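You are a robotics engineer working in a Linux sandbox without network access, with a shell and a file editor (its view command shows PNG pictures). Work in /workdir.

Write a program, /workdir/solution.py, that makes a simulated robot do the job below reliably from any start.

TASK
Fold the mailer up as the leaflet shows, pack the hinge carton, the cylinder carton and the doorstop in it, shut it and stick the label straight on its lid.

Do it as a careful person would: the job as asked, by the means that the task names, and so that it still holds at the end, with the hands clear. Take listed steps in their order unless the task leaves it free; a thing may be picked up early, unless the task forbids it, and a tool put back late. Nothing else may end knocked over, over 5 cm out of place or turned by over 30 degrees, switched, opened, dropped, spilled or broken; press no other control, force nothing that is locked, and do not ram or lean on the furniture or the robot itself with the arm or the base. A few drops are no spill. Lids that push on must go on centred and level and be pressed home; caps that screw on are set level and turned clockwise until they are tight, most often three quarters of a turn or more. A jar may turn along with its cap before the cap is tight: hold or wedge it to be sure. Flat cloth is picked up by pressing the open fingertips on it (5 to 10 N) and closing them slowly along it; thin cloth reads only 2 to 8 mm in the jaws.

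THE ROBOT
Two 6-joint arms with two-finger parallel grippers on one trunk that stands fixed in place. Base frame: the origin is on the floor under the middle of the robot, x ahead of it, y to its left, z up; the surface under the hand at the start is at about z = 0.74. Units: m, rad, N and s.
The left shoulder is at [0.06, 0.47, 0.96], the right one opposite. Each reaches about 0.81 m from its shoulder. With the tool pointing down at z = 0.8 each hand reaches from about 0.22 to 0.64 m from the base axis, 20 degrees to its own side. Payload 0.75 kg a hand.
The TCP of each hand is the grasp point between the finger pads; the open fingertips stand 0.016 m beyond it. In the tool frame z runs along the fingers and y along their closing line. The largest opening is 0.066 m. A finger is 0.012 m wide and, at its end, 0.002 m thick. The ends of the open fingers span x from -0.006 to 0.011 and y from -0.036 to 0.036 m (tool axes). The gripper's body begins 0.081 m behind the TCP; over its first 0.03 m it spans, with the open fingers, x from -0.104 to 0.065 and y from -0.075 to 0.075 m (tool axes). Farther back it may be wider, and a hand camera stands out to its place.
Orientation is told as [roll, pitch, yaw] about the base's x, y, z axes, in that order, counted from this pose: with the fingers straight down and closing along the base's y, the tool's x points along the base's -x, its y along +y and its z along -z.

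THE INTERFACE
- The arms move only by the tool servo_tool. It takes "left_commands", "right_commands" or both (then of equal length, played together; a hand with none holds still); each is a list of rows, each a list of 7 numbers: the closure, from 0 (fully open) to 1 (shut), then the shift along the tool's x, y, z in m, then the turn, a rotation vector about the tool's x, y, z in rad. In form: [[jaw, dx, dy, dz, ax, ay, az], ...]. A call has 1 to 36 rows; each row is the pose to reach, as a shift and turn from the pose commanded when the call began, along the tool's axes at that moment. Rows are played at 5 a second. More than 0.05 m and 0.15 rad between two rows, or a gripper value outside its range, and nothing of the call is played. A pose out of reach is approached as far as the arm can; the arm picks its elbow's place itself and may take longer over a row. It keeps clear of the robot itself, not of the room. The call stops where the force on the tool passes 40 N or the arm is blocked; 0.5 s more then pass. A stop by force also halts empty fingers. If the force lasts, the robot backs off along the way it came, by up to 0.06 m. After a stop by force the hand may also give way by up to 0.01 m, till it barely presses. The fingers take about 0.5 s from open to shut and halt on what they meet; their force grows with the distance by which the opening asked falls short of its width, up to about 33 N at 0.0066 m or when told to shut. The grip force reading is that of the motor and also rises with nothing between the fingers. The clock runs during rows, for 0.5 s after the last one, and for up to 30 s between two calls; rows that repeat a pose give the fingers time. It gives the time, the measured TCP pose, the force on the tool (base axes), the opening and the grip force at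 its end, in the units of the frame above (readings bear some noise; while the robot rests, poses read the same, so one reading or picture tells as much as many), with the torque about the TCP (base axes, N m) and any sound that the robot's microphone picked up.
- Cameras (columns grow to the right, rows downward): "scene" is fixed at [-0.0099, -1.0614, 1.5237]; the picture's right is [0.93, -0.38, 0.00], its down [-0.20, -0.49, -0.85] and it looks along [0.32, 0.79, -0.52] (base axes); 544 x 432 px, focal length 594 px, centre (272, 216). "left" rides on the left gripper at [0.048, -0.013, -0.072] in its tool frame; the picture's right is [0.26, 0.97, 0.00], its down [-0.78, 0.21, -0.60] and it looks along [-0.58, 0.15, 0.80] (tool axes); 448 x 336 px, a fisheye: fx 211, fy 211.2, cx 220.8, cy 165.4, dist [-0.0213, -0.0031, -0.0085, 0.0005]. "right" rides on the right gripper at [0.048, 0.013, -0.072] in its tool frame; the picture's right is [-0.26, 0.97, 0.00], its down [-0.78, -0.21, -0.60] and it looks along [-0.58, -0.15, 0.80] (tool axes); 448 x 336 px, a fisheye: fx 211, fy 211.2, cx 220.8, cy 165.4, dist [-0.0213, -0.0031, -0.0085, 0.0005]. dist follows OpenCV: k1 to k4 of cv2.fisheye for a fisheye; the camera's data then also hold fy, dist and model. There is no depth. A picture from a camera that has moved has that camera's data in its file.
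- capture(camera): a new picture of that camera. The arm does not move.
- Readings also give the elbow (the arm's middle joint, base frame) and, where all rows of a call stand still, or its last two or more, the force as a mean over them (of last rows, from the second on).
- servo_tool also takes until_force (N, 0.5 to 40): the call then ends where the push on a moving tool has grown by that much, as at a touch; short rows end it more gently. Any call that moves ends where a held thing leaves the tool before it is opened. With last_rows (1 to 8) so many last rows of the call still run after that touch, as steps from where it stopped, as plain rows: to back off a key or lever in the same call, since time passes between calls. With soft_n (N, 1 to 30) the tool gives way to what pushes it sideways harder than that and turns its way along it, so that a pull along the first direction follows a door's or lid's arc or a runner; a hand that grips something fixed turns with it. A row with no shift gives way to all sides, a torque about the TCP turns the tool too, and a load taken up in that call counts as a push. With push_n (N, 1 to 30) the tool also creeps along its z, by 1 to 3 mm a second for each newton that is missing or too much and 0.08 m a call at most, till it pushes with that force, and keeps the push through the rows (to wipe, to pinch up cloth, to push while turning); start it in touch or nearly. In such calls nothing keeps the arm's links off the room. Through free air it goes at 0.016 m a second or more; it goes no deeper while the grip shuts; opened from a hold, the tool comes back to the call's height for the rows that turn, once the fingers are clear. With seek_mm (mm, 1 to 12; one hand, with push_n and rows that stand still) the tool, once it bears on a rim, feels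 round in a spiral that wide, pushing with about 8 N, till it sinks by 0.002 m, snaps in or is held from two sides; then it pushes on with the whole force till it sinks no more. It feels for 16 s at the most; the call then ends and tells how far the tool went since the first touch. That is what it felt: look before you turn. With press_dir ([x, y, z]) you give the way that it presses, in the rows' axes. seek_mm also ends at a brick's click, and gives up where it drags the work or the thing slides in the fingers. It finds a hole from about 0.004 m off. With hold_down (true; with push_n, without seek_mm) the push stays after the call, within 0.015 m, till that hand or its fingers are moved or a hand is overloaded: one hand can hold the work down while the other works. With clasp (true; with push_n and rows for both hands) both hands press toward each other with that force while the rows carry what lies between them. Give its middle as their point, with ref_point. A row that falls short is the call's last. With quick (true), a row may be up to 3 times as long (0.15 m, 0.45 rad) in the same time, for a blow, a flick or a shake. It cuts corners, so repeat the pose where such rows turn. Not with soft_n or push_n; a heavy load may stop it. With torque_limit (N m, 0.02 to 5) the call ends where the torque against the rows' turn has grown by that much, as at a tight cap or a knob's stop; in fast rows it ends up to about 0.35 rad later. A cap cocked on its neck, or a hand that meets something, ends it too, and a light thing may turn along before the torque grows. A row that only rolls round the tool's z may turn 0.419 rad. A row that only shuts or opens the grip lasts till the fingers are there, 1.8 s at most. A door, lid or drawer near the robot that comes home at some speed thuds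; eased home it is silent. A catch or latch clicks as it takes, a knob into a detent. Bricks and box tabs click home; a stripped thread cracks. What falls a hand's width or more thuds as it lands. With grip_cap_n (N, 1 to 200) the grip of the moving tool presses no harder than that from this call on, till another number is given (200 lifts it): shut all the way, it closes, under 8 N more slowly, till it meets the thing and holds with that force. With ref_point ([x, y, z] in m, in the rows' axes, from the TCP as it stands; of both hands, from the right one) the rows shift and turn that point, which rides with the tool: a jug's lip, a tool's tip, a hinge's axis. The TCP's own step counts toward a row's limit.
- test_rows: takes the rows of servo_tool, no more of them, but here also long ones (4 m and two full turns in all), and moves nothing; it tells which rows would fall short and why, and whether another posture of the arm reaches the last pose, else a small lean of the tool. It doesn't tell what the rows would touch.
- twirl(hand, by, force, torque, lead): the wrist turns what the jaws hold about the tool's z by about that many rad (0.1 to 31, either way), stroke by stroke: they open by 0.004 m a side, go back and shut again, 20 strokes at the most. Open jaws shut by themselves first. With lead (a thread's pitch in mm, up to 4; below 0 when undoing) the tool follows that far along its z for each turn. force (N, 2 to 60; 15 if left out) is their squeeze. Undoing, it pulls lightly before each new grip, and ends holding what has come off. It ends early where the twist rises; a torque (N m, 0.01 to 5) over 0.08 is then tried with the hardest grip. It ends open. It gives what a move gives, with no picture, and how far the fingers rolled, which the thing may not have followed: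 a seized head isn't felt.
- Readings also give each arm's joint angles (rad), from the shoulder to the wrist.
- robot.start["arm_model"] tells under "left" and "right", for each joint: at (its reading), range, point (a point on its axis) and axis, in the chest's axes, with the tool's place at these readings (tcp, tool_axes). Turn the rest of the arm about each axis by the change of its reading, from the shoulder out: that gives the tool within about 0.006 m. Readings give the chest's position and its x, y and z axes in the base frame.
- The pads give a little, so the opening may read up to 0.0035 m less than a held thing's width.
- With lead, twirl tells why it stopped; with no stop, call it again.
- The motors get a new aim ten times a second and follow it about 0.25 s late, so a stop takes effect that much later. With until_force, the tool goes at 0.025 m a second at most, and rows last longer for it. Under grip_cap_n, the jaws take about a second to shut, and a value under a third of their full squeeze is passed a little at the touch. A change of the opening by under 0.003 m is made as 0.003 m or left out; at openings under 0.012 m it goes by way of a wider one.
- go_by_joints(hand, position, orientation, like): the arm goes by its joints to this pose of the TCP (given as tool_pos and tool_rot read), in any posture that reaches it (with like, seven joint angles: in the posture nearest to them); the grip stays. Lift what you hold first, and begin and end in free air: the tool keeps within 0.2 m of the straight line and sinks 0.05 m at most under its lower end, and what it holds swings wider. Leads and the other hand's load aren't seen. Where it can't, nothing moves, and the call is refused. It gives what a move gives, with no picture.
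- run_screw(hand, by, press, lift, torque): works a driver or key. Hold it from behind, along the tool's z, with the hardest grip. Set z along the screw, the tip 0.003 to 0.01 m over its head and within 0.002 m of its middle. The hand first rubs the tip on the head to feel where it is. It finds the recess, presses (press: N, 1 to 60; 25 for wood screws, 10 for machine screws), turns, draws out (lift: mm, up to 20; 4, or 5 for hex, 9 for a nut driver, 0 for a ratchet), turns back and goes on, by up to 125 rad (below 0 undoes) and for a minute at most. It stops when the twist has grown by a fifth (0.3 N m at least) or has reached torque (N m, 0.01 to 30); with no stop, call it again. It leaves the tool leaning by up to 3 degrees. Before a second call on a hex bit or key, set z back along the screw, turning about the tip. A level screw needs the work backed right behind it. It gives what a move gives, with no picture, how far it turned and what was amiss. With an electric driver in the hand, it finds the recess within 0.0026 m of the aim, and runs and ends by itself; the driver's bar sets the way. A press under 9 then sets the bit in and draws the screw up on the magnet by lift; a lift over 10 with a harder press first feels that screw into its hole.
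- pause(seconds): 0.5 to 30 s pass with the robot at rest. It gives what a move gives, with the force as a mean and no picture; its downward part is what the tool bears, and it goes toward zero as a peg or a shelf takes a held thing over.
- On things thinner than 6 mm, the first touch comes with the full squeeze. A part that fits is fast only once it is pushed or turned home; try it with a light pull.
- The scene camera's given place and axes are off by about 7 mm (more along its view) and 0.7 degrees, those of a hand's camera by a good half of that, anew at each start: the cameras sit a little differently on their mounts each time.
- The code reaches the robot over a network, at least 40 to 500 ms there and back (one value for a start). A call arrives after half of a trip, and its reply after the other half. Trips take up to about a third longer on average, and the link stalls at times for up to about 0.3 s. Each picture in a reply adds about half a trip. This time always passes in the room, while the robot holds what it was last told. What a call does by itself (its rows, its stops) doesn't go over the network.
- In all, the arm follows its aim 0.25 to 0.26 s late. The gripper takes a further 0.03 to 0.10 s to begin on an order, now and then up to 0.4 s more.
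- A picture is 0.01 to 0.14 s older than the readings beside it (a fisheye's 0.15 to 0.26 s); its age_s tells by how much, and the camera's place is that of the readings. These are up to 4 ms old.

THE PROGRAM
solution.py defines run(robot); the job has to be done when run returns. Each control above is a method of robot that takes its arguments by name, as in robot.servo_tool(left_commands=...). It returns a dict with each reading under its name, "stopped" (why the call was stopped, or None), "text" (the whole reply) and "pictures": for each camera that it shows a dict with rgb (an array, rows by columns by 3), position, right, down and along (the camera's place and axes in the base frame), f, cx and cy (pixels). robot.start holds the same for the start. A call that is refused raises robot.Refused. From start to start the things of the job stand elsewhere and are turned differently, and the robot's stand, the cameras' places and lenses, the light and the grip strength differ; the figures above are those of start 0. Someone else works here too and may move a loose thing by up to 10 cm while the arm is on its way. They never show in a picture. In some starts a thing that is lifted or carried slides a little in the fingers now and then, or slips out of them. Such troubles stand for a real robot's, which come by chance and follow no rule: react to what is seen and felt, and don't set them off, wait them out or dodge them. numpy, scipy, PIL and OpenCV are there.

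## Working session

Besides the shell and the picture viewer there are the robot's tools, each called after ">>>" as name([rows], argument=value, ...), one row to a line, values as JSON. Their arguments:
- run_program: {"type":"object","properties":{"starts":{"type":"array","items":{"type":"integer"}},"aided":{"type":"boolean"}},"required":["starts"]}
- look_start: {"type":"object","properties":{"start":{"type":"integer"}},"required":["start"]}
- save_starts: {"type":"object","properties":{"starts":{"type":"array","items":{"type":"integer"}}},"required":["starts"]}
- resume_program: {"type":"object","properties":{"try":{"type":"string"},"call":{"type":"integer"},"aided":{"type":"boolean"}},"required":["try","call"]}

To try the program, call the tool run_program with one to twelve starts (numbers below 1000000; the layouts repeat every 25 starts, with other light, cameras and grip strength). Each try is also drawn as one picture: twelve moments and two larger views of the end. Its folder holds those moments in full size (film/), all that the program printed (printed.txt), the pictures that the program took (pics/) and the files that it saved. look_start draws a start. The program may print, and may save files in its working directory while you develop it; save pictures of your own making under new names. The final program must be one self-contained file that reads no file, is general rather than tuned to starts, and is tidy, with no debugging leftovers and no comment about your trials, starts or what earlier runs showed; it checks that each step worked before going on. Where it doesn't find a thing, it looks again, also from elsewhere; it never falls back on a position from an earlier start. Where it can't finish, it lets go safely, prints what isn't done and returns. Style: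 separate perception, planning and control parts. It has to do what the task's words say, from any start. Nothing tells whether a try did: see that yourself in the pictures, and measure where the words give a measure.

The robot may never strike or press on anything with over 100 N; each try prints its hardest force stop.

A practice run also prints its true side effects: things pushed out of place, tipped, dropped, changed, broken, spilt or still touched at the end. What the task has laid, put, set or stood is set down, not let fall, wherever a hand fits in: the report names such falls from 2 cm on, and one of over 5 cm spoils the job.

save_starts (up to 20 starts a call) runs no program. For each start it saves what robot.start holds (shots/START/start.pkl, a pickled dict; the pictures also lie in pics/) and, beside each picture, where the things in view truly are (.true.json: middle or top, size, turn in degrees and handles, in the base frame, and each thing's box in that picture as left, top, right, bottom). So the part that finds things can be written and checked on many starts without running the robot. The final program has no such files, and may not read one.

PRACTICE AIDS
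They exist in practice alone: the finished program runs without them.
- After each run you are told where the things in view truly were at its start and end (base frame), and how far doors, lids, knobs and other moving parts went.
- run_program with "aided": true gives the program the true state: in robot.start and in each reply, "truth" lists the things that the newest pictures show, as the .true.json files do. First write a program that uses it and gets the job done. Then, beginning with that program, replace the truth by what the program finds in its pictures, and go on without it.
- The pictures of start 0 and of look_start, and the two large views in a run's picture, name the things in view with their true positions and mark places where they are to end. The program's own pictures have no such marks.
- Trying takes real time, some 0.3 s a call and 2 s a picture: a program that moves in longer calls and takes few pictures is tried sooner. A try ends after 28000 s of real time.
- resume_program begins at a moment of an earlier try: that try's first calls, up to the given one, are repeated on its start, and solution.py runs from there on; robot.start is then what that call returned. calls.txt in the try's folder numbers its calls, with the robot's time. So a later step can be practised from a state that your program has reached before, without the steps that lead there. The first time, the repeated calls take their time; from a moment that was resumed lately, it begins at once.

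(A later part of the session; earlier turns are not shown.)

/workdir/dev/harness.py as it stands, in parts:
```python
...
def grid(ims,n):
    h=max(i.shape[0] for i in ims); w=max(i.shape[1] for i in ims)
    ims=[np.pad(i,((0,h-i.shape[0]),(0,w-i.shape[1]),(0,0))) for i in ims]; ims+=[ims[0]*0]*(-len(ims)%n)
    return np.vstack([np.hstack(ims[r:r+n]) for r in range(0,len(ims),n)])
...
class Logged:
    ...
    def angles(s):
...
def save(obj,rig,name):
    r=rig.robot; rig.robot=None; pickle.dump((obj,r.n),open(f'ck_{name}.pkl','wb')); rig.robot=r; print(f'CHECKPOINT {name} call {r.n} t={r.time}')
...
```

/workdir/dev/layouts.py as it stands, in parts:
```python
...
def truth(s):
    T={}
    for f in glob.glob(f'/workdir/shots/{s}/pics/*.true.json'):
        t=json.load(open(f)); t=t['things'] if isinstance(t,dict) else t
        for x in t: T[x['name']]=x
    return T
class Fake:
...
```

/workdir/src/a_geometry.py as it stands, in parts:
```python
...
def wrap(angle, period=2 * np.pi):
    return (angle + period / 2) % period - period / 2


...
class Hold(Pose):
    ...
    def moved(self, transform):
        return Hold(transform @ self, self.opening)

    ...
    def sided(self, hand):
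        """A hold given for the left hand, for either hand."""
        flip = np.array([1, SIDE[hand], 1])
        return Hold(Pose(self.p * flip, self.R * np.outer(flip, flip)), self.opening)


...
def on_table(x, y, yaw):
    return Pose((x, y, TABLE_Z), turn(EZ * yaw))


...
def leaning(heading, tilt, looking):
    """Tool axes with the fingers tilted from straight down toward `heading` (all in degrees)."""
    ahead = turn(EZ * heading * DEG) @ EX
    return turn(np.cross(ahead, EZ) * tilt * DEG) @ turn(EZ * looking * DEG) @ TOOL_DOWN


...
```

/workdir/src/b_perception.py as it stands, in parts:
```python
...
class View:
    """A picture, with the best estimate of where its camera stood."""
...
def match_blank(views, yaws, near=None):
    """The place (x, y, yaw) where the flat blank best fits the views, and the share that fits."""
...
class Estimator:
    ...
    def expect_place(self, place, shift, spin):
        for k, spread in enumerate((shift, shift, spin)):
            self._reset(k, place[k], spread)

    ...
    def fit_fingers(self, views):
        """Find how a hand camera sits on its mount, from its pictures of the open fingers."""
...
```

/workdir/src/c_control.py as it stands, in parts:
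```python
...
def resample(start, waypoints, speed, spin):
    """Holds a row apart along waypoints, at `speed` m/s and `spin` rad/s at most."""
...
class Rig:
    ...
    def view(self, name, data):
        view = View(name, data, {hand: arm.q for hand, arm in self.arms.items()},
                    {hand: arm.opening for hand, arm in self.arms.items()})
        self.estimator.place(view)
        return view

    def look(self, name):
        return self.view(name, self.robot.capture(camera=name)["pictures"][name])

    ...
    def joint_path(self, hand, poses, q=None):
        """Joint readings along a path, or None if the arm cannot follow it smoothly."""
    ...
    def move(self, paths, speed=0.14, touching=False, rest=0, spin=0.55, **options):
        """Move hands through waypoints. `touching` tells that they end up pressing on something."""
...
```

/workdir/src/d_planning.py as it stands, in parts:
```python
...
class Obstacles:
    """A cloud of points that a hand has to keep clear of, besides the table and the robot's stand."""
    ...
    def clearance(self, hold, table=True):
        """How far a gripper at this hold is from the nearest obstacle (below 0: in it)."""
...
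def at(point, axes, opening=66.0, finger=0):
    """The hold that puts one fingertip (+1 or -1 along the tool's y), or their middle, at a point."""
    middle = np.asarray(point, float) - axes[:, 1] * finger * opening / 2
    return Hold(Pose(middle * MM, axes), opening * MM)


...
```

View /workdir/tmp/a.png

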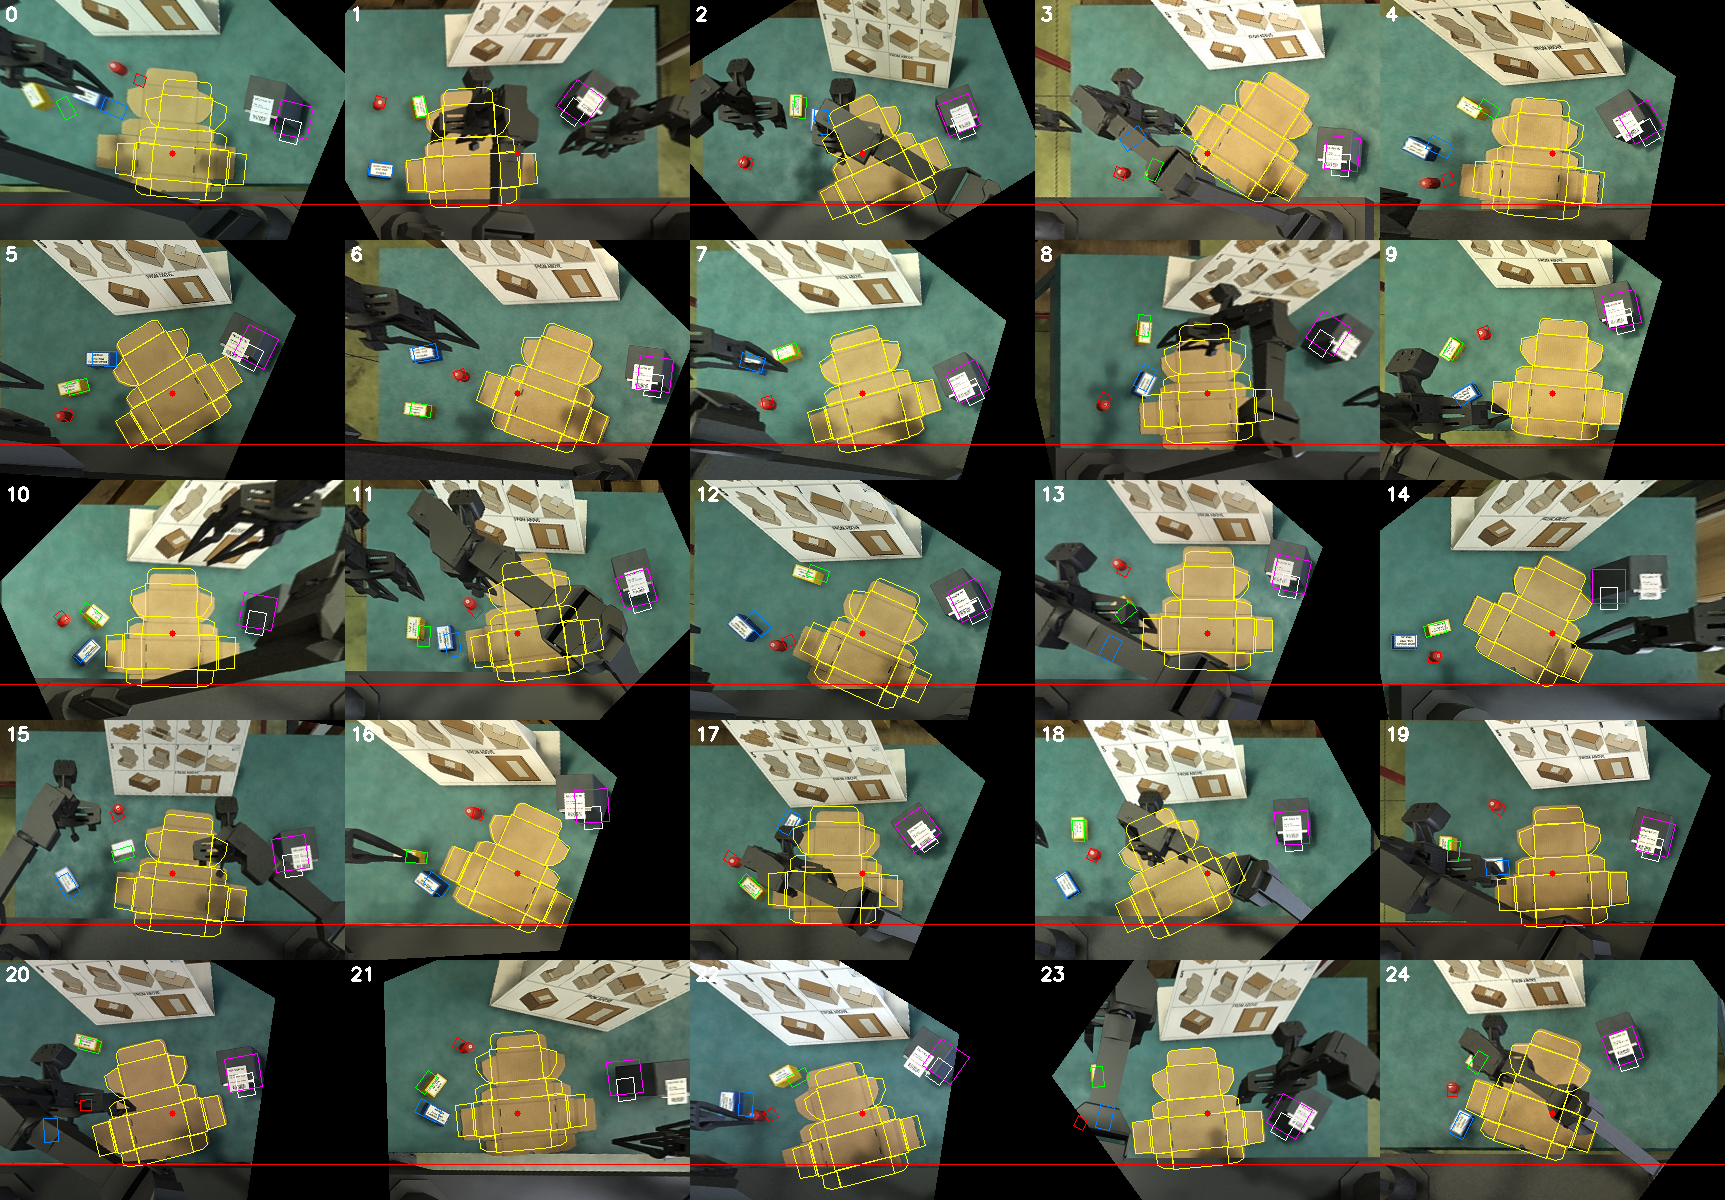

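```bash
cd /workdir && cat runs/007_start21/solution.py | tail -n +2; python - <<'E'
import sys; sys.path.insert(0,'dev')
from layouts import *
T=truth(21); print(list(T)); print(T['label']); print(T['doorstop'])
print([ (round(truth(s)['mailer']['centre'][2],3), truth(s).get('label',{}).get('foot_top_z')) for s in range(25)])
print({tuple(truth(s)[n]['size']) for s in range(25) for n in ('hinge carton','cylinder carton','doorstop','label') if n in truth(s)})
ims=[]
for s in (3,8,10,14,16,23):
    r=Fake(s)
    for h in HANDS: ims.append(r.start['pictures'][h]['rgb'][::-1,::-1,::-1] if 0 else r.start['pictures'][h]['rgb'][:,:,::-1])
cv2.imwrite('tmp/a.png',grid(ims,4))
E
```

```text
from harness import *
def run(robot):
    rig=Rig(Logged(robot)); est=rig.estimator
    V0=[rig.view(n,d) for n,d in robot.start['pictures'].items()]
    pl,sh=match_blank(V0,np.arange(-60,61,5)*DEG); est.expect_place(pl,.03,.1)
    V={h:[] for h in HANDS}
    for (x,y,z,head,tilt,look) in [(0,.17,.17,0,0,-20),(-.02,.16,.11,-60,30,-90),(.02,.15,.10,-90,30,-20),(.09,.13,.11,-30,25,-140),(-.05,.14,.08,0,15,10)]:
        B=est.mailer.base
        G={h:B@Pose((x,s*y,z),leaning(s*head,tilt,s*look)) for h,s in SIDE.items()}
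        rig.move({h:[G[h]] for h in HANDS},rest=2)
        for h in HANDS:
            v=rig.look(h); V[h].append(v); print(h,(rig.tip(h).p-G[h].p)*1e3,round(est.observe_flat(v) if len(V[h])<3 else est.observe(v),2))
    for h in HANDS: est.fit_fingers(V[h])
    print(est.observe(rig.look('scene')),est.x[:3]*[1e3,1e3,57.3]); est.fix_calibration()
    save(rig,rig,'cal')
    B=est.mailer.base
    hold=B@Pose((0,.04,0),leaning(-90,25,-90))
    rig.move({'left':[hold.shifted(EZ*.03)]})
    for z in (10,6,3,0,-3,-6):
        rig.move({'left':[hold.shifted(EZ*z*MM)]},.04,touching=z<5); print(z,B.inverse()(rig.tip('left').p)*1e3,rig.arms['left'].force)
    save(rig,rig,'hold')
    R=B.R@leaning(90,45,0)
    def low(y,z,x=0): return Pose(B(np.array([x,y,z])*MM),R)@Pose((0,.034,0))
    lowpos=lambda:B.inverse()(rig.tip('right')((0,-.034,0)))*1e3
    rig.move({'right':[low(-245,40),low(-245,10)]})
    for y,z in [(-245,3),(-245,-2),(-238,-2),(-232,-2),(-228,-2),(-228,3),(-227,10),(-225,20)]:
        rig.move({'right':[low(y,z)]},.03,touching=True); print((y,z),lowpos())
        if y>-235: shot(rig,f'{y},{z}',('right','scene'))
['mailer', 'hinge carton', 'mailer inside', 'cylinder carton', 'doorstop', 'label', 'mailer right outer wall', 'mailer right front ear', 'mailer right wall top', 'mailer front wall', 'mailer right back ear', 'mailer right inner wall', 'mailer back wall', 'mailer left outer wall', 'mailer left front ear', 'mailer right lid wing']
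{'name': 'label', 'centre': [0.446, -0.392, 0.815], 'size': [0.062, 0.08, 0.0], 'yaw': -84.0, 'tilt': 0, 'foot_top_z': [0.815, 0.816], 'box': [-3, 94, 7, 115]}
{'name': 'doorstop', 'centre': [0.607, 0.208, 0.75], 'size': [0.038, 0.038, 0.02], 'yaw': -28.0, 'tilt': 0, 'foot_top_z': [0.74, 0.76], 'box': [192, 169, 209, 184]}
[(0.741, [0.815, 0.816]), (0.741, [0.815, 0.816]), (0.741, [0.815, 0.816]), (0.741, [0.815, 0.816]), (0.741, [0.815, 0.816]), (0.741, [0.815, 0.816]), (0.741, [0.815, 0.816]), (0.741, [0.815, 0.816]), (0.741, [0.815, 0.816]), (0.741, [0.815, 0.816]), (0.741, [0.815, 0.816]), (0.741, [0.815, 0.816]), (0.741, [0.815, 0.816]), (0.741, [0.815, 0.816]), (0.741, [0.815, 0.816]), (0.741, [0.815, 0.816]), (0.741, [0.815, 0.816]), (0.741, [0.815, 0.816]), (0.741, [0.815, 0.816]), (0.741, [0.815, 0.816]), (0.741, [0.815, 0.816]), (0.741, [0.815, 0.816]), (0.741, [0.815, 0.816]), (0.741, [0.815, 0.816]), (0.741, [0.815, 0.816])]
{(0.075, 0.042, 0.02), (0.085, 0.052, 0.018), (0.062, 0.08, 0.0), (0.038, 0.038, 0.02)}
```

View /workdir/tmp/a.png

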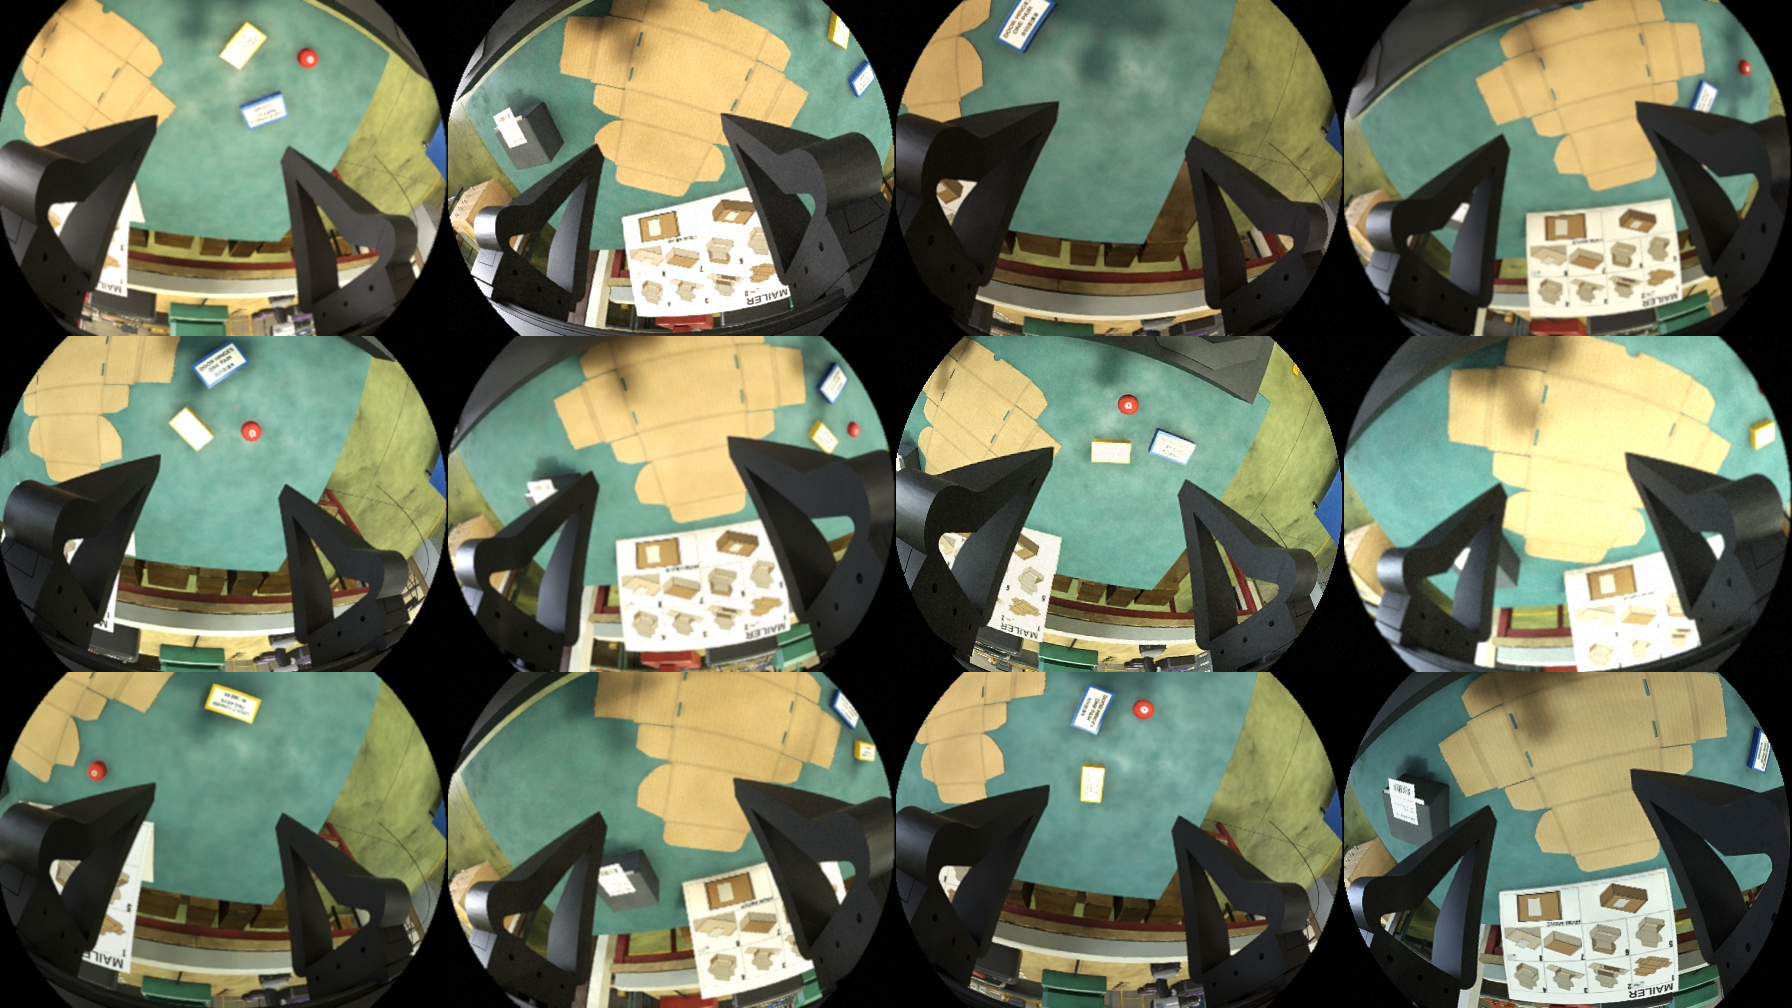

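```bash
cd /workdir && cat > src/e_job.py <<'E'


# ======================================================================================
# The job
# ======================================================================================

class Job:
    """The steps of the work."""

    def __init__(self, robot):
        self.rig = Rig(robot)

    def survey(self):
        rig, estimator = self.rig, self.rig.estimator
        views = [rig.view(name, data) for name, data in rig.robot.start["pictures"].items()]
        for hold in LOOKOUTS:
            rig.move({hand: [hold.sided(hand).moved(on_table(0, 0, 0))] for hand in HANDS}, rest=2)
            views += [rig.look(hand) for hand in HANDS]
        place, share = match_blank(views, np.arange(-60, 61, 5) * DEG)
        print("blank", place, share)
        estimator.expect_place(place, 0.03, 0.1)
        frame = on_table(np.clip(place[0], 0.33, 0.37), np.clip(place[1], -0.05, 0.05), place[2] * 0.3)
        close = []
        for k, hold in enumerate(CALIBRATION):
            rig.move({hand: [hold.sided(hand).moved(frame)] for hand in HANDS}, rest=2)
            for hand in HANDS:
                close.append(rig.look(hand))
                print(round((estimator.observe_flat if k < 2 else estimator.observe)(close[-1]), 2), end=" ")
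        for hand in HANDS:
            estimator.fit_fingers([view for view in close if view.name == hand])
        self.views = views + close
E
cat >> src/d_planning.py <<'E'


LOOKOUTS = [at((370, 340, 230), leaning(0, 0, 0)), at((450, 320, 210), leaning(0, 0, -50))]
CALIBRATION = [at(point, leaning(*lean)) for point, lean in (
    ((0, 170, 170), (0, 0, -20)), ((-20, 160, 110), (-60, 30, -90)), ((20, 150, 100), (-90, 30, -20)),
    ((90, 130, 110), (-30, 25, -140)), ((-50, 140, 80), (0, 15, 10)))]
E
cat >> dev/harness.py <<'E'
# ---- compact pickles of views
def _vget(s): return dict(name=s.name,joints=s.joints,grippers=s.grippers,lens=s.lens,told=s.told,pose=s.pose,rgb=s.rgb.astype(np.uint8),hidden=np.packbits(s.hidden),truth=getattr(s,'truth',None))
def _vset(s,d):
    if 'tone' in d: d=dict(d,hidden=np.packbits(d['hidden']))
    L=d['lens']; t=d['told']
    s.__init__(d['name'],dict(f=1,cx=0,cy=0,right=t.R[:,0],down=t.R[:,1],along=t.R[:,2],position=t.p,rgb=d['rgb']),d['joints'],d['grippers'])
    s.lens=L; s.pose=d['pose']; s.truth=d.get('truth'); s.hidden=np.unpackbits(d['hidden'])[:s.tone.size].reshape(s.tone.shape)>0
View.__getstate__=_vget; View.__setstate__=_vset
E
cat > solution.py <<'E'
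import sys; sys.path.insert(0,'/workdir/dev')
from harness import *
def run(robot):
    job=Job(Logged(robot)); job.survey(); print(job.rig.estimator.x[:3]*[1e3,1e3,57.3]); print(job.rig.robot.angles()[:40])
    job.truth=job.rig.robot.truth; save(job,job.rig,'survey')
E
cat > tmp/t2.py <<'E'
import sys; sys.path.insert(0,'/workdir/dev')
from layouts import *
for s in range(25):
    rig=Rig(Fake(s)); m=truth(s)['mailer']; place=[*m['centre'][:2],wrap((m['yaw']+90)*DEG)]
    frame = on_table(np.clip(place[0], 0.33, 0.37), np.clip(place[1], -0.05, 0.05), place[2] * 0.3)
    for h in HANDS:
        K=[k.sided(h).moved(on_table(0,0,0)) for k in LOOKOUTS]+[k.sided(h).moved(frame) for k in CALIBRATION]
        P=resample(rig.aim(h),K,.14,.55); Q=rig.joint_path(h,P)
        c=min(Obstacles([]).clearance(p) for p in P)
        if Q is None or c<.03: print(s,h,Q is None,c)
print('ok')
E
python tmp/t2.py
```

```text
ok
```

>>> run_program(starts=[0,1,2,3,5,8,10,14,16,17,22,23], aided=true)

```text
start 0: the program ran to its end; ended at 31 s after 21 calls; force stops 0; side effects: none; picture: runs/068_start0/film.png
truly, at the start (base frame, m): mailer middle [0.322, -0.031, 0.741], turned -95.0 degrees; hinge carton middle [0.522, 0.21, 0.749], turned -112.0 degrees; mailer inside top [0.326, -0.032, 0.743], turned -95.0 degrees; cylinder carton middle [0.523, 0.382, 0.75], turned -152.0 degrees; doorstop middle [0.622, 0.115, 0.75], turned 72.0 degrees; label middle [0.439, -0.427, 0.815], turned -103.0 degrees; mailer right back ear middle [0.402, -0.167, 0.741], turned to 0.0 degrees (shut 90.0, open 0.0); mailer left inner wall middle [0.342, 0.172, 0.741], turned to 0.0 degrees (shut 90.0, open 0.0); mailer right outer wall middle [0.31, -0.166, 0.741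], turned to 0.0 degrees (shut 90.0, open 0.0); mailer left wall top middle [0.339, 0.138, 0.741], turned to 0.0 degrees (shut 90.0, open 0.0); mailer right wall top middle [0.306, -0.2, 0.741], turned to 0.0 degrees (shut 90.0, open 0.0); mailer left outer wall middle [0.335, 0.103, 0.741], turned to 0.0 degrees (shut 90.0, open 0.0); mailer right lid wing middle [0.496, -0.164, 0.741], turned to 0.0 degrees (shut 90.0, open 0.0); mailer right inner wall middle [0.303, -0.235, 0.741], turned to 0.0 degrees (shut 90.0, open 0.0); mailer left back ear middle [0.426, 0.087, 0.741], turned to 0.0 degrees (shut 90.0, open 0.0); mailer back wall middle [0.415, -0.04, 0.741], turned to -0.0 degrees (shut 90.0, open 0.0)
truly, at the end (base frame, m): mailer middle [0.322, -0.031, 0.741], turned -95.0 degrees; hinge carton middle [0.522, 0.21, 0.749], turned -112.0 degrees; mailer inside top [0.326, -0.032, 0.743], turned -95.0 degrees; cylinder carton middle [0.523, 0.382, 0.75], turned -152.0 degrees; doorstop middle [0.622, 0.115, 0.75], turned 72.0 degrees; label middle [0.439, -0.427, 0.815], turned -103.0 degrees; mailer right wall top middle [0.306, -0.2, 0.741], turned to 0.0 degrees (shut 90.0, open 0.0); mailer right outer wall middle [0.31, -0.166, 0.741], turned to 0.0 degrees (shut 90.0, open 0.0); mailer left front ear middle [0.243, 0.104, 0.741], turned to -0.0 degrees (shut 90.0, open 0.0); mailer right inner wall middle [0.303, -0.235, 0.741], turned to 0.0 degrees (shut 90.0, open 0.0); mailer left outer wall middle [0.335, 0.103, 0.741], turned to 0.0 degrees (shut 90.0, open 0.0); mailer right front ear middle [0.219, -0.15, 0.741], turned to -0.0 degrees (shut 90.0, open 0.0); mailer left wall top middle [0.339, 0.138, 0.741], turned to 0.0 degrees (shut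 90.0, open 0.0); mailer left inner wall middle [0.342, 0.172, 0.741], turned to 0.0 degrees (shut 90.0, open 0.0); mailer right back ear middle [0.402, -0.167, 0.741], turned to 0.0 degrees (shut 90.0, open 0.0); mailer front wall middle [0.23, -0.023, 0.741], turned to 0.0 degrees (shut 90.0, open 0.0)
truly, parts that move: mailer right back ear turns from 90 (shut) to 0 (open) degrees: 0 at the start, 0 to 0 on the way, 0 at the end; mailer left inner wall turns from 90 (shut) to 0 (open) degrees: 0 at the start, 0 to 0 on the way, 0 at the end; mailer right outer wall turns from 90 (shut) to 0 (open) degrees: 0 at the start, 0 to 0 on the way, 0 at the end; mailer left wall top turns from 90 (shut) to 0 (open) degrees: 0 at the start, 0 to 0 on the way, 0 at the end; mailer right wall top turns from 90 (shut) to 0 (open) degrees: 0 at the start, 0 to 0 on the way, 0 at the end; mailer left outer wall turns from 90 (shut) to 0 (open) degrees: 0 at the start, 0 to 0 on the way, 0 at the end; mailer right lid wing turns from 90 (shut) to 0 (open) degrees: 0 at the start, 0 to 0 on the way, 0 at the end; mailer right inner wall turns from 90 (shut) to 0 (open) degrees: 0 at the start, 0 to 0 on the way, 0 at the end
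blank [ 0.3 -0.  -0.1] 0.6991411
0.94 0.83 0.8 0.83 0.88 0.87 0.78 0.76 0.79 0.8 [323.3 -28.7  -5.6]
mailer [0.322, -0.031, 0.741] -5.0 t0 
CHECKPOINT survey call 21 t=30.6

start 1: the program ran to its end; ended at 35 s after 21 calls; force stops 0; side effects: none; picture: runs/068_start1/film.png
truly, at the start (base frame, m): mailer middle [0.293, 0.163, 0.741], turned -87.0 degrees; hinge carton middle [0.303, 0.492, 0.749], turned -97.0 degrees; mailer inside top [0.297, 0.163, 0.743], turned -87.0 degrees; cylinder carton middle [0.529, 0.35, 0.75], turned -168.0 degrees; doorstop middle [0.545, 0.495, 0.75], turned -107.0 degrees; label middle [0.509, -0.203, 0.815], turned -126.0 degrees; mailer right wall top middle [0.303, -0.007, 0.741], turned to 0.0 degrees (shut 90.0, open 0.0); mailer right outer wall middle [0.301, 0.028, 0.741], turned to 0.0 degrees (shut 90.0, open 0.0); mailer right inner wall middle [0.305, -0.041, 0.742], turned to 0.0 degrees (shut 90.0, open 0.0); mailer right front ear middle [0.209, 0.03, 0.741], turned to 0.0 degrees (shut 90.0, open 0.0); mailer right back ear middle [0.392, 0.041, 0.741], turned to 0.0 degrees (shut 90.0, open 0.0); mailer front wall middle [0.2, 0.157, 0.741], turned to 0.0 degrees (shut 90.0, open 0.0); mailer back wall middle [0.386, 0.169, 0.741], turned to 0.0 degrees (shut 90.0, open 0.0); mailer right lid wing middle [0.485, 0.059, 0.741], turned to 0.0 degrees (shut 90.0, open 0.0); mailer left inner wall middle [0.281, 0.367, 0.741], turned to 0.0 degrees (shut 90.0, open 0.0); mailer left wall top middle [0.283, 0.333, 0.741], turned to 0.0 degrees (shut 90.0, open 0.0)
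truly, at the end (base frame, m): mailer middle [0.293, 0.163, 0.741], turned -87.0 degrees; hinge carton middle [0.303, 0.492, 0.749], turned -97.0 degrees; mailer inside top [0.297, 0.163, 0.743], turned -87.0 degrees; cylinder carton middle [0.529, 0.35, 0.75], turned -168.0 degrees; doorstop middle [0.545, 0.495, 0.75], turned -107.0 degrees; label middle [0.509, -0.203, 0.815], turned -126.0 degrees; mailer right inner wall middle [0.305, -0.041, 0.742], turned to 0.0 degrees (shut 90.0, open 0.0); mailer front wall middle [0.2, 0.157, 0.741], turned to 0.0 degrees (shut 90.0, open 0.0); mailer right wall top middle [0.303, -0.007, 0.741], turned to 0.0 degrees (shut 90.0, open 0.0); mailer left outer wall middle [0.285, 0.298, 0.741], turned to 0.0 degrees (shut 90.0, open 0.0); mailer back wall middle [0.386, 0.169, 0.741], turned to 0.0 degrees (shut 90.0, open 0.0); mailer left front ear middle [0.194, 0.285, 0.741], turned to 0.0 degrees (shut 90.0, open 0.0); mailer right outer wall middle [0.301, 0.028, 0.741], turned to 0.0 degrees (shut 90.0, open 0.0); mailer left wall top middle [0.283, 0.333, 0.741], turned to 0.0 degrees (shut 90.0, open 0.0); mailer left back ear middle [0.377, 0.296, 0.742], turned to 0.0 degrees (shut 90.0, open 0.0); mailer right front ear middle [0.209, 0.03, 0.741], turned to 0.0 degrees (shut 90.0, open 0.0)
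truly, parts that move: mailer right wall top turns from 90 (shut) to 0 (open) degrees: 0 at the start, 0 to 0 on the way, 0 at the end; mailer right outer wall turns from 90 (shut) to 0 (open) degrees: 0 at the start, 0 to 0 on the way, 0 at the end; mailer right inner wall turns from 90 (shut) to 0 (open) degrees: 0 at the start, 0 to 0 on the way, 0 at the end; mailer right front ear turns from 90 (shut) to 0 (open) degrees: 0 at the start, 0 to 0 on the way, 0 at the end; mailer right back ear turns from 90 (shut) to 0 (open) degrees: 0 at the start, 0 to 0 on the way, 0 at the end; mailer front wall turns from 90 (shut) to 0 (open) degrees: 0 at the start, 0 to 0 on the way, 0 at the end; mailer back wall turns from 90 (shut) to 0 (open) degrees: 0 at the start, 0 to 0 on the way, 0 at the end; mailer right lid wing turns from 90 (shut) to 0 (open) degrees: 0 at the start, 0 to 0 on the way, 0 at the end
blank [0.3 0.2 0.1] 0.7178314
0.96 0.72 0.9 0.78 0.92 0.85 0.87 0.71 0.84 0.69 [292.5 159.3   2.9]
mailer [0.293, 0.163, 0.741] 3.0 t0 
CHECKPOINT survey call 21 t=33.9

start 2: the program ran to its end; ended at 37 s after 21 calls; force stops 0; side effects: none; picture: runs/068_start2/film.png
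truly, at the start (base frame, m): mailer middle [0.269, -0.082, 0.741], turned -65.0 degrees; hinge carton middle [0.473, 0.148, 0.749], turned 178.0 degrees; mailer inside top [0.272, -0.08, 0.743], turned -65.0 degrees; cylinder carton middle [0.525, 0.224, 0.75], turned 178.0 degrees; doorstop middle [0.324, 0.415, 0.75], turned 164.0 degrees; label middle [0.458, -0.363, 0.815], turned -69.0 degrees; mailer left lid wing middle [0.389, 0.1, 0.741], turned to 0.0 degrees (shut 90.0, open 0.0); mailer left back ear middle [0.299, 0.072, 0.741], turned to 0.0 degrees (shut 90.0, open 0.0); mailer lid middle [0.436, -0.005, 0.741], turned to -0.0 degrees (shut 90.0, open 0.0); mailer left inner wall middle [0.184, 0.104, 0.741], turned to 0.0 degrees (shut 90.0, open 0.0); mailer left wall top middle [0.198, 0.072, 0.741], turned to 0.0 degrees (shut 90.0, open 0.0); mailer left outer wall middle [0.212, 0.041, 0.741], turned to 0.0 degrees (shut 90.0, open 0.0); mailer tuck flap middle [0.516, 0.032, 0.741], turned to -0.0 degrees (shut 90.0, open 0.0); mailer back wall middle [0.353, -0.043, 0.741], turned to -0.0 degrees (shut 90.0, open 0.0); mailer front wall middle [0.184, -0.121, 0.741], turned to 0.0 degrees (shut 90.0, open 0.0); mailer right outer wall middle [0.325, -0.205, 0.741], turned to 0.0 degrees (shut 90.0, open 0.0)
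truly, at the end (base frame, m): mailer middle [0.269, -0.082, 0.741], turned -65.0 degrees; hinge carton middle [0.473, 0.148, 0.749], turned 178.0 degrees; mailer inside top [0.272, -0.08, 0.743], turned -65.0 degrees; cylinder carton middle [0.525, 0.224, 0.75], turned 178.0 degrees; doorstop middle [0.324, 0.415, 0.75], turned 164.0 degrees; label middle [0.458, -0.363, 0.815], turned -69.0 degrees; mailer right outer wall middle [0.325, -0.205, 0.741], turned to 0.0 degrees (shut 90.0, open 0.0); mailer left back ear middle [0.299, 0.072, 0.741], turned to 0.0 degrees (shut 90.0, open 0.0); mailer right wall top middle [0.339, -0.236, 0.741], turned to 0.0 degrees (shut 90.0, open 0.0); mailer left wall top middle [0.198, 0.072, 0.741], turned to 0.0 degrees (shut 90.0, open 0.0); mailer left outer wall middle [0.212, 0.041, 0.741], turned to 0.0 degrees (shut 90.0, open 0.0); mailer right front ear middle [0.238, -0.236, 0.741], turned to -0.0 degrees (shut 90.0, open 0.0); mailer left inner wall middle [0.184, 0.104, 0.741], turned to 0.0 degrees (shut 90.0, open 0.0); mailer right inner wall middle [0.354, -0.267, 0.741], turned to 0.0 degrees (shut 90.0, open 0.0); mailer right back ear middle [0.405, -0.159, 0.741], turned to 0.0 degrees (shut 90.0, open 0.0); mailer left lid wing middle [0.389, 0.1, 0.741], turned to 0.0 degrees (shut 90.0, open 0.0)
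truly, parts that move: mailer left lid wing turns from 90 (shut) to 0 (open) degrees: 0 at the start, 0 to 0 on the way, 0 at the end; mailer left back ear turns from 90 (shut) to 0 (open) degrees: 0 at the start, 0 to 0 on the way, 0 at the end; mailer lid turns from 90 (shut) to 0 (open) degrees: -0 at the start, -0 to -0 on the way, -0 at the end; mailer left inner wall turns from 90 (shut) to 0 (open) degrees: 0 at the start, 0 to 0 on the way, 0 at the end; mailer left wall top turns from 90 (shut) to 0 (open) degrees: 0 at the start, 0 to 0 on the way, 0 at the end; mailer left outer wall turns from 90 (shut) to 0 (open) degrees: 0 at the start, 0 to 0 on the way, 0 at the end; mailer tuck flap turns from 90 (shut) to 0 (open) degrees: -0 at the start, -0 to -0 on the way, -0 at the end; mailer back wall turns from 90 (shut) to 0 (open) degrees: -0 at the start, -0 to -0 on the way, -0 at the end
blank [ 0.3 -0.1  0.4] 0.7058616
0.94 0.94 0.82 0.93 0.89 0.93 0.89 0.81 0.89 0.8 [271.2 -85.5  24. ]
mailer [0.269, -0.082, 0.741] 25.0 t0 
CHECKPOINT survey call 21 t=35.9

start 3: the program ran to its end; ended at 31 s after 21 calls; force stops 0; side effects: none; picture: runs/068_start3/film.png
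truly, at the start (base frame, m): mailer middle [0.36, -0.127, 0.741], turned -123.0 degrees; hinge carton middle [0.413, 0.267, 0.749], turned -54.0 degrees; mailer inside top [0.363, -0.129, 0.743], turned -123.0 degrees; cylinder carton middle [0.3, 0.192, 0.75], turned -23.0 degrees; doorstop middle [0.287, 0.314, 0.75], turned -109.0 degrees; label middle [0.318, -0.482, 0.815], turned -95.0 degrees; mailer front wall middle [0.282, -0.077, 0.741], turned to 0.0 degrees (shut 90.0, open 0.0); mailer right outer wall middle [0.286, -0.241, 0.741], turned to 0.0 degrees (shut 90.0, open 0.0); mailer right front ear middle [0.214, -0.184, 0.741], turned to -0.0 degrees (shut 90.0, open 0.0); mailer back wall middle [0.438, -0.178, 0.741], turned to -0.0 degrees (shut 90.0, open 0.0); mailer right wall top middle [0.267, -0.27, 0.741], turned to 0.0 degrees (shut 90.0, open 0.0); mailer right back ear middle [0.367, -0.284, 0.741], turned to 0.0 degrees (shut 90.0, open 0.0); mailer right inner wall middle [0.249, -0.299, 0.741], turned to 0.0 degrees (shut 90.0, open 0.0); mailer left front ear middle [0.352, 0.029, 0.741], turned to -0.0 degrees (shut 90.0, open 0.0); mailer left outer wall middle [0.433, -0.014, 0.741], turned to 0.0 degrees (shut 90.0, open 0.0); mailer left back ear middle [0.506, -0.07, 0.741], turned to 0.0 degrees (shut 90.0, open 0.0)
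truly, at the end (base frame, m): mailer middle [0.36, -0.127, 0.741], turned -123.0 degrees; hinge carton middle [0.413, 0.267, 0.749], turned -54.0 degrees; mailer inside top [0.363, -0.129, 0.743], turned -123.0 degrees; cylinder carton middle [0.3, 0.192, 0.75], turned -23.0 degrees; doorstop middle [0.287, 0.314, 0.75], turned -109.0 degrees; label middle [0.318, -0.482, 0.815], turned -95.0 degrees; mailer right outer wall middle [0.286, -0.241, 0.741], turned to 0.0 degrees (shut 90.0, open 0.0); mailer right front ear middle [0.214, -0.184, 0.741], turned to -0.0 degrees (shut 90.0, open 0.0); mailer left front ear middle [0.352, 0.029, 0.741], turned to -0.0 degrees (shut 90.0, open 0.0); mailer right wall top middle [0.267, -0.27, 0.741], turned to 0.0 degrees (shut 90.0, open 0.0); mailer front wall middle [0.282, -0.077, 0.741], turned to 0.0 degrees (shut 90.0, open 0.0); mailer right inner wall middle [0.249, -0.299, 0.741], turned to 0.0 degrees (shut 90.0, open 0.0); mailer right back ear middle [0.367, -0.284, 0.741], turned to 0.0 degrees (shut 90.0, open 0.0); mailer left wall top middle [0.452, 0.015, 0.741], turned to 0.0 degrees (shut 90.0, open 0.0); mailer left inner wall middle [0.471, 0.044, 0.741], turned to 0.0 degrees (shut 90.0, open 0.0); mailer left outer wall middle [0.433, -0.014, 0.741], turned to 0.0 degrees (shut 90.0, open 0.0)
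truly, parts that move: mailer front wall turns from 90 (shut) to 0 (open) degrees: 0 at the start, 0 to 0 on the way, 0 at the end; mailer right outer wall turns from 90 (shut) to 0 (open) degrees: 0 at the start, 0 to 0 on the way, 0 at the end; mailer right front ear turns from 90 (shut) to 0 (open) degrees: -0 at the start, -0 to -0 on the way, -0 at the end; mailer back wall turns from 90 (shut) to 0 (open) degrees: -0 at the start, -0 to -0 on the way, -0 at the end; mailer right wall top turns from 90 (shut) to 0 (open) degrees: 0 at the start, 0 to 0 on the way, 0 at the end; mailer right back ear turns from 90 (shut) to 0 (open) degrees: 0 at the start, 0 to 0 on the way, 0 at the end; mailer right inner wall turns from 90 (shut) to 0 (open) degrees: 0 at the start, 0 to 0 on the way, 0 at the end; mailer left front ear turns from 90 (shut) to 0 (open) degrees: -0 at the start, -0 to -0 on the way, -0 at the end
blank [ 0.4 -0.1 -0.6] 0.7746871
0.8 0.92 0.75 0.88 0.73 0.93 0.7 0.91 0.82 0.88 [ 363.  -129.   -32.8]
mailer [0.36, -0.127, 0.741] -33.0 t0 
CHECKPOINT survey call 21 t=30.1

start 5: the program ran to its end; ended at 34 s after 21 calls; force stops 0; side effects: none; picture: runs/068_start5/film.png
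truly, at the start (base frame, m): mailer middle [0.33, -0.024, 0.741], turned -59.0 degrees; hinge carton middle [0.484, 0.244, 0.749], turned 89.0 degrees; mailer inside top [0.334, -0.022, 0.743], turned -59.0 degrees; cylinder carton middle [0.383, 0.34, 0.75], turned -76.0 degrees; doorstop middle [0.282, 0.378, 0.75], turned -31.0 degrees; label middle [0.49, -0.283, 0.815], turned -117.0 degrees; mailer left lid wing middle [0.429, 0.171, 0.741], turned to 0.0 degrees (shut 90.0, open 0.0); mailer left back ear middle [0.342, 0.132, 0.741], turned to 0.0 degrees (shut 90.0, open 0.0); mailer front wall middle [0.251, -0.072, 0.741], turned to 0.0 degrees (shut 90.0, open 0.0); mailer left inner wall middle [0.224, 0.15, 0.741], turned to 0.0 degrees (shut 90.0, open 0.0); mailer left wall top middle [0.242, 0.121, 0.741], turned to 0.0 degrees (shut 90.0, open 0.0); mailer left outer wall middle [0.26, 0.091, 0.741], turned to 0.0 degrees (shut 90.0, open 0.0); mailer left front ear middle [0.186, 0.037, 0.741], turned to -0.0 degrees (shut 90.0, open 0.0); mailer right front ear middle [0.318, -0.181, 0.741], turned to -0.0 degrees (shut 90.0, open 0.0); mailer lid middle [0.488, 0.072, 0.741], turned to 0.0 degrees (shut 90.0, open 0.0); mailer right outer wall middle [0.4, -0.139, 0.741], turned to 0.0 degrees (shut 90.0, open 0.0)
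truly, at the end (base frame, m): mailer middle [0.33, -0.024, 0.741], turned -59.0 degrees; hinge carton middle [0.484, 0.244, 0.749], turned 89.0 degrees; mailer inside top [0.334, -0.022, 0.743], turned -59.0 degrees; cylinder carton middle [0.383, 0.34, 0.75], turned -76.0 degrees; doorstop middle [0.282, 0.378, 0.75], turned -31.0 degrees; label middle [0.49, -0.283, 0.815], turned -117.0 degrees; mailer left outer wall middle [0.26, 0.091, 0.741], turned to 0.0 degrees (shut 90.0, open 0.0); mailer right front ear middle [0.318, -0.181, 0.741], turned to -0.0 degrees (shut 90.0, open 0.0); mailer left wall top middle [0.242, 0.121, 0.741], turned to 0.0 degrees (shut 90.0, open 0.0); mailer left inner wall middle [0.224, 0.15, 0.741], turned to 0.0 degrees (shut 90.0, open 0.0); mailer left back ear middle [0.342, 0.132, 0.741], turned to 0.0 degrees (shut 90.0, open 0.0); mailer left front ear middle [0.186, 0.037, 0.741], turned to -0.0 degrees (shut 90.0, open 0.0); mailer right outer wall middle [0.4, -0.139, 0.741], turned to 0.0 degrees (shut 90.0, open 0.0); mailer right wall top middle [0.419, -0.169, 0.741], turned to 0.0 degrees (shut 90.0, open 0.0); mailer front wall middle [0.251, -0.072, 0.741], turned to 0.0 degrees (shut 90.0, open 0.0); mailer right inner wall middle [0.436, -0.199, 0.741], turned to 0.0 degrees (shut 90.0, open 0.0)
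truly, parts that move: mailer left lid wing turns from 90 (shut) to 0 (open) degrees: 0 at the start, 0 to 0 on the way, 0 at the end; mailer left back ear turns from 90 (shut) to 0 (open) degrees: 0 at the start, 0 to 0 on the way, 0 at the end; mailer front wall turns from 90 (shut) to 0 (open) degrees: 0 at the start, 0 to 0 on the way, 0 at the end; mailer left inner wall turns from 90 (shut) to 0 (open) degrees: 0 at the start, 0 to 0 on the way, 0 at the end; mailer left wall top turns from 90 (shut) to 0 (open) degrees: 0 at the start, 0 to 0 on the way, 0 at the end; mailer left outer wall turns from 90 (shut) to 0 (open) degrees: 0 at the start, 0 to 0 on the way, 0 at the end; mailer left front ear turns from 90 (shut) to 0 (open) degrees: -0 at the start, -0 to -0 on the way, -0 at the end; mailer right front ear turns from 90 (shut) to 0 (open) degrees: -0 at the start, -0 to -0 on the way, -0 at the end
blank [ 0.3 -0.   0.5] 0.7914063
0.93 0.93 0.85 0.92 0.9 0.84 0.83 0.8 0.91 0.81 [328.7 -22.4  31.9]
mailer [0.33, -0.024, 0.741] 31.0 t0 
CHECKPOINT survey call 21 t=33.4

start 8: the program ran to its end; ended at 31 s after 21 calls; force stops 0; side effects: none; picture: runs/068_start8/film.png
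truly, at the start (base frame, m): mailer middle [0.308, -0.003, 0.741], turned -87.0 degrees; hinge carton middle [0.416, 0.224, 0.749], turned 153.0 degrees; mailer inside top [0.312, -0.003, 0.743], turned -87.0 degrees; cylinder carton middle [0.604, 0.229, 0.75], turned -5.0 degrees; doorstop middle [0.34, 0.371, 0.75], turned 152.0 degrees; label middle [0.541, -0.412, 0.815], turned -123.0 degrees; mailer left inner wall middle [0.297, 0.201, 0.741], turned to 0.0 degrees (shut 90.0, open 0.0); mailer left lid wing middle [0.487, 0.121, 0.741], turned to 0.0 degrees (shut 90.0, open 0.0); mailer left back ear middle [0.393, 0.129, 0.741], turned to 0.0 degrees (shut 90.0, open 0.0); mailer front wall middle [0.215, -0.008, 0.741], turned to 0.0 degrees (shut 90.0, open 0.0); mailer right outer wall middle [0.315, -0.138, 0.741], turned to 0.0 degrees (shut 90.0, open 0.0); mailer left wall top middle [0.299, 0.166, 0.741], turned to 0.0 degrees (shut 90.0, open 0.0); mailer right front ear middle [0.223, -0.135, 0.741], turned to -0.0 degrees (shut 90.0, open 0.0); mailer right wall top middle [0.316, -0.173, 0.741], turned to 0.0 degrees (shut 90.0, open 0.0); mailer back wall middle [0.401, 0.001, 0.741], turned to -0.0 degrees (shut 90.0, open 0.0); mailer right back ear middle [0.406, -0.126, 0.741], turned to 0.0 degrees (shut 90.0, open 0.0)
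truly, at the end (base frame, m): mailer middle [0.308, -0.003, 0.741], turned -87.0 degrees; hinge carton middle [0.416, 0.224, 0.749], turned 153.0 degrees; mailer inside top [0.312, -0.003, 0.743], turned -87.0 degrees; cylinder carton middle [0.604, 0.229, 0.75], turned -5.0 degrees; doorstop middle [0.34, 0.371, 0.75], turned 152.0 degrees; label middle [0.541, -0.412, 0.815], turned -123.0 degrees; mailer left outer wall middle [0.301, 0.131, 0.741], turned to 0.0 degrees (shut 90.0, open 0.0); mailer right outer wall middle [0.315, -0.138, 0.741], turned to 0.0 degrees (shut 90.0, open 0.0); mailer right wall top middle [0.316, -0.173, 0.741], turned to 0.0 degrees (shut 90.0, open 0.0); mailer left wall top middle [0.299, 0.166, 0.741], turned to 0.0 degrees (shut 90.0, open 0.0); mailer right inner wall middle [0.318, -0.207, 0.741], turned to 0.0 degrees (shut 90.0, open 0.0); mailer right front ear middle [0.223, -0.135, 0.741], turned to -0.0 degrees (shut 90.0, open 0.0); mailer left front ear middle [0.21, 0.119, 0.741], turned to -0.0 degrees (shut 90.0, open 0.0); mailer left inner wall middle [0.297, 0.201, 0.741], turned to 0.0 degrees (shut 90.0, open 0.0); mailer left back ear middle [0.393, 0.129, 0.741], turned to 0.0 degrees (shut 90.0, open 0.0); mailer right back ear middle [0.406, -0.126, 0.741], turned to 0.0 degrees (shut 90.0, open 0.0)
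truly, parts that move: mailer left inner wall turns from 90 (shut) to 0 (open) degrees: 0 at the start, 0 to 0 on the way, 0 at the end; mailer left lid wing turns from 90 (shut) to 0 (open) degrees: 0 at the start, 0 to 0 on the way, 0 at the end; mailer left back ear turns from 90 (shut) to 0 (open) degrees: 0 at the start, 0 to 0 on the way, 0 at the end; mailer front wall turns from 90 (shut) to 0 (open) degrees: 0 at the start, 0 to 0 on the way, 0 at the end; mailer right outer wall turns from 90 (shut) to 0 (open) degrees: 0 at the start, 0 to 0 on the way, 0 at the end; mailer left wall top turns from 90 (shut) to 0 (open) degrees: 0 at the start, 0 to 0 on the way, 0 at the end; mailer right front ear turns from 90 (shut) to 0 (open) degrees: -0 at the start, -0 to -0 on the way, -0 at the end; mailer right wall top turns from 90 (shut) to 0 (open) degrees: 0 at the start, 0 to 0 on the way, 0 at the end
blank [ 0.3 -0.   0.1] 0.7255875
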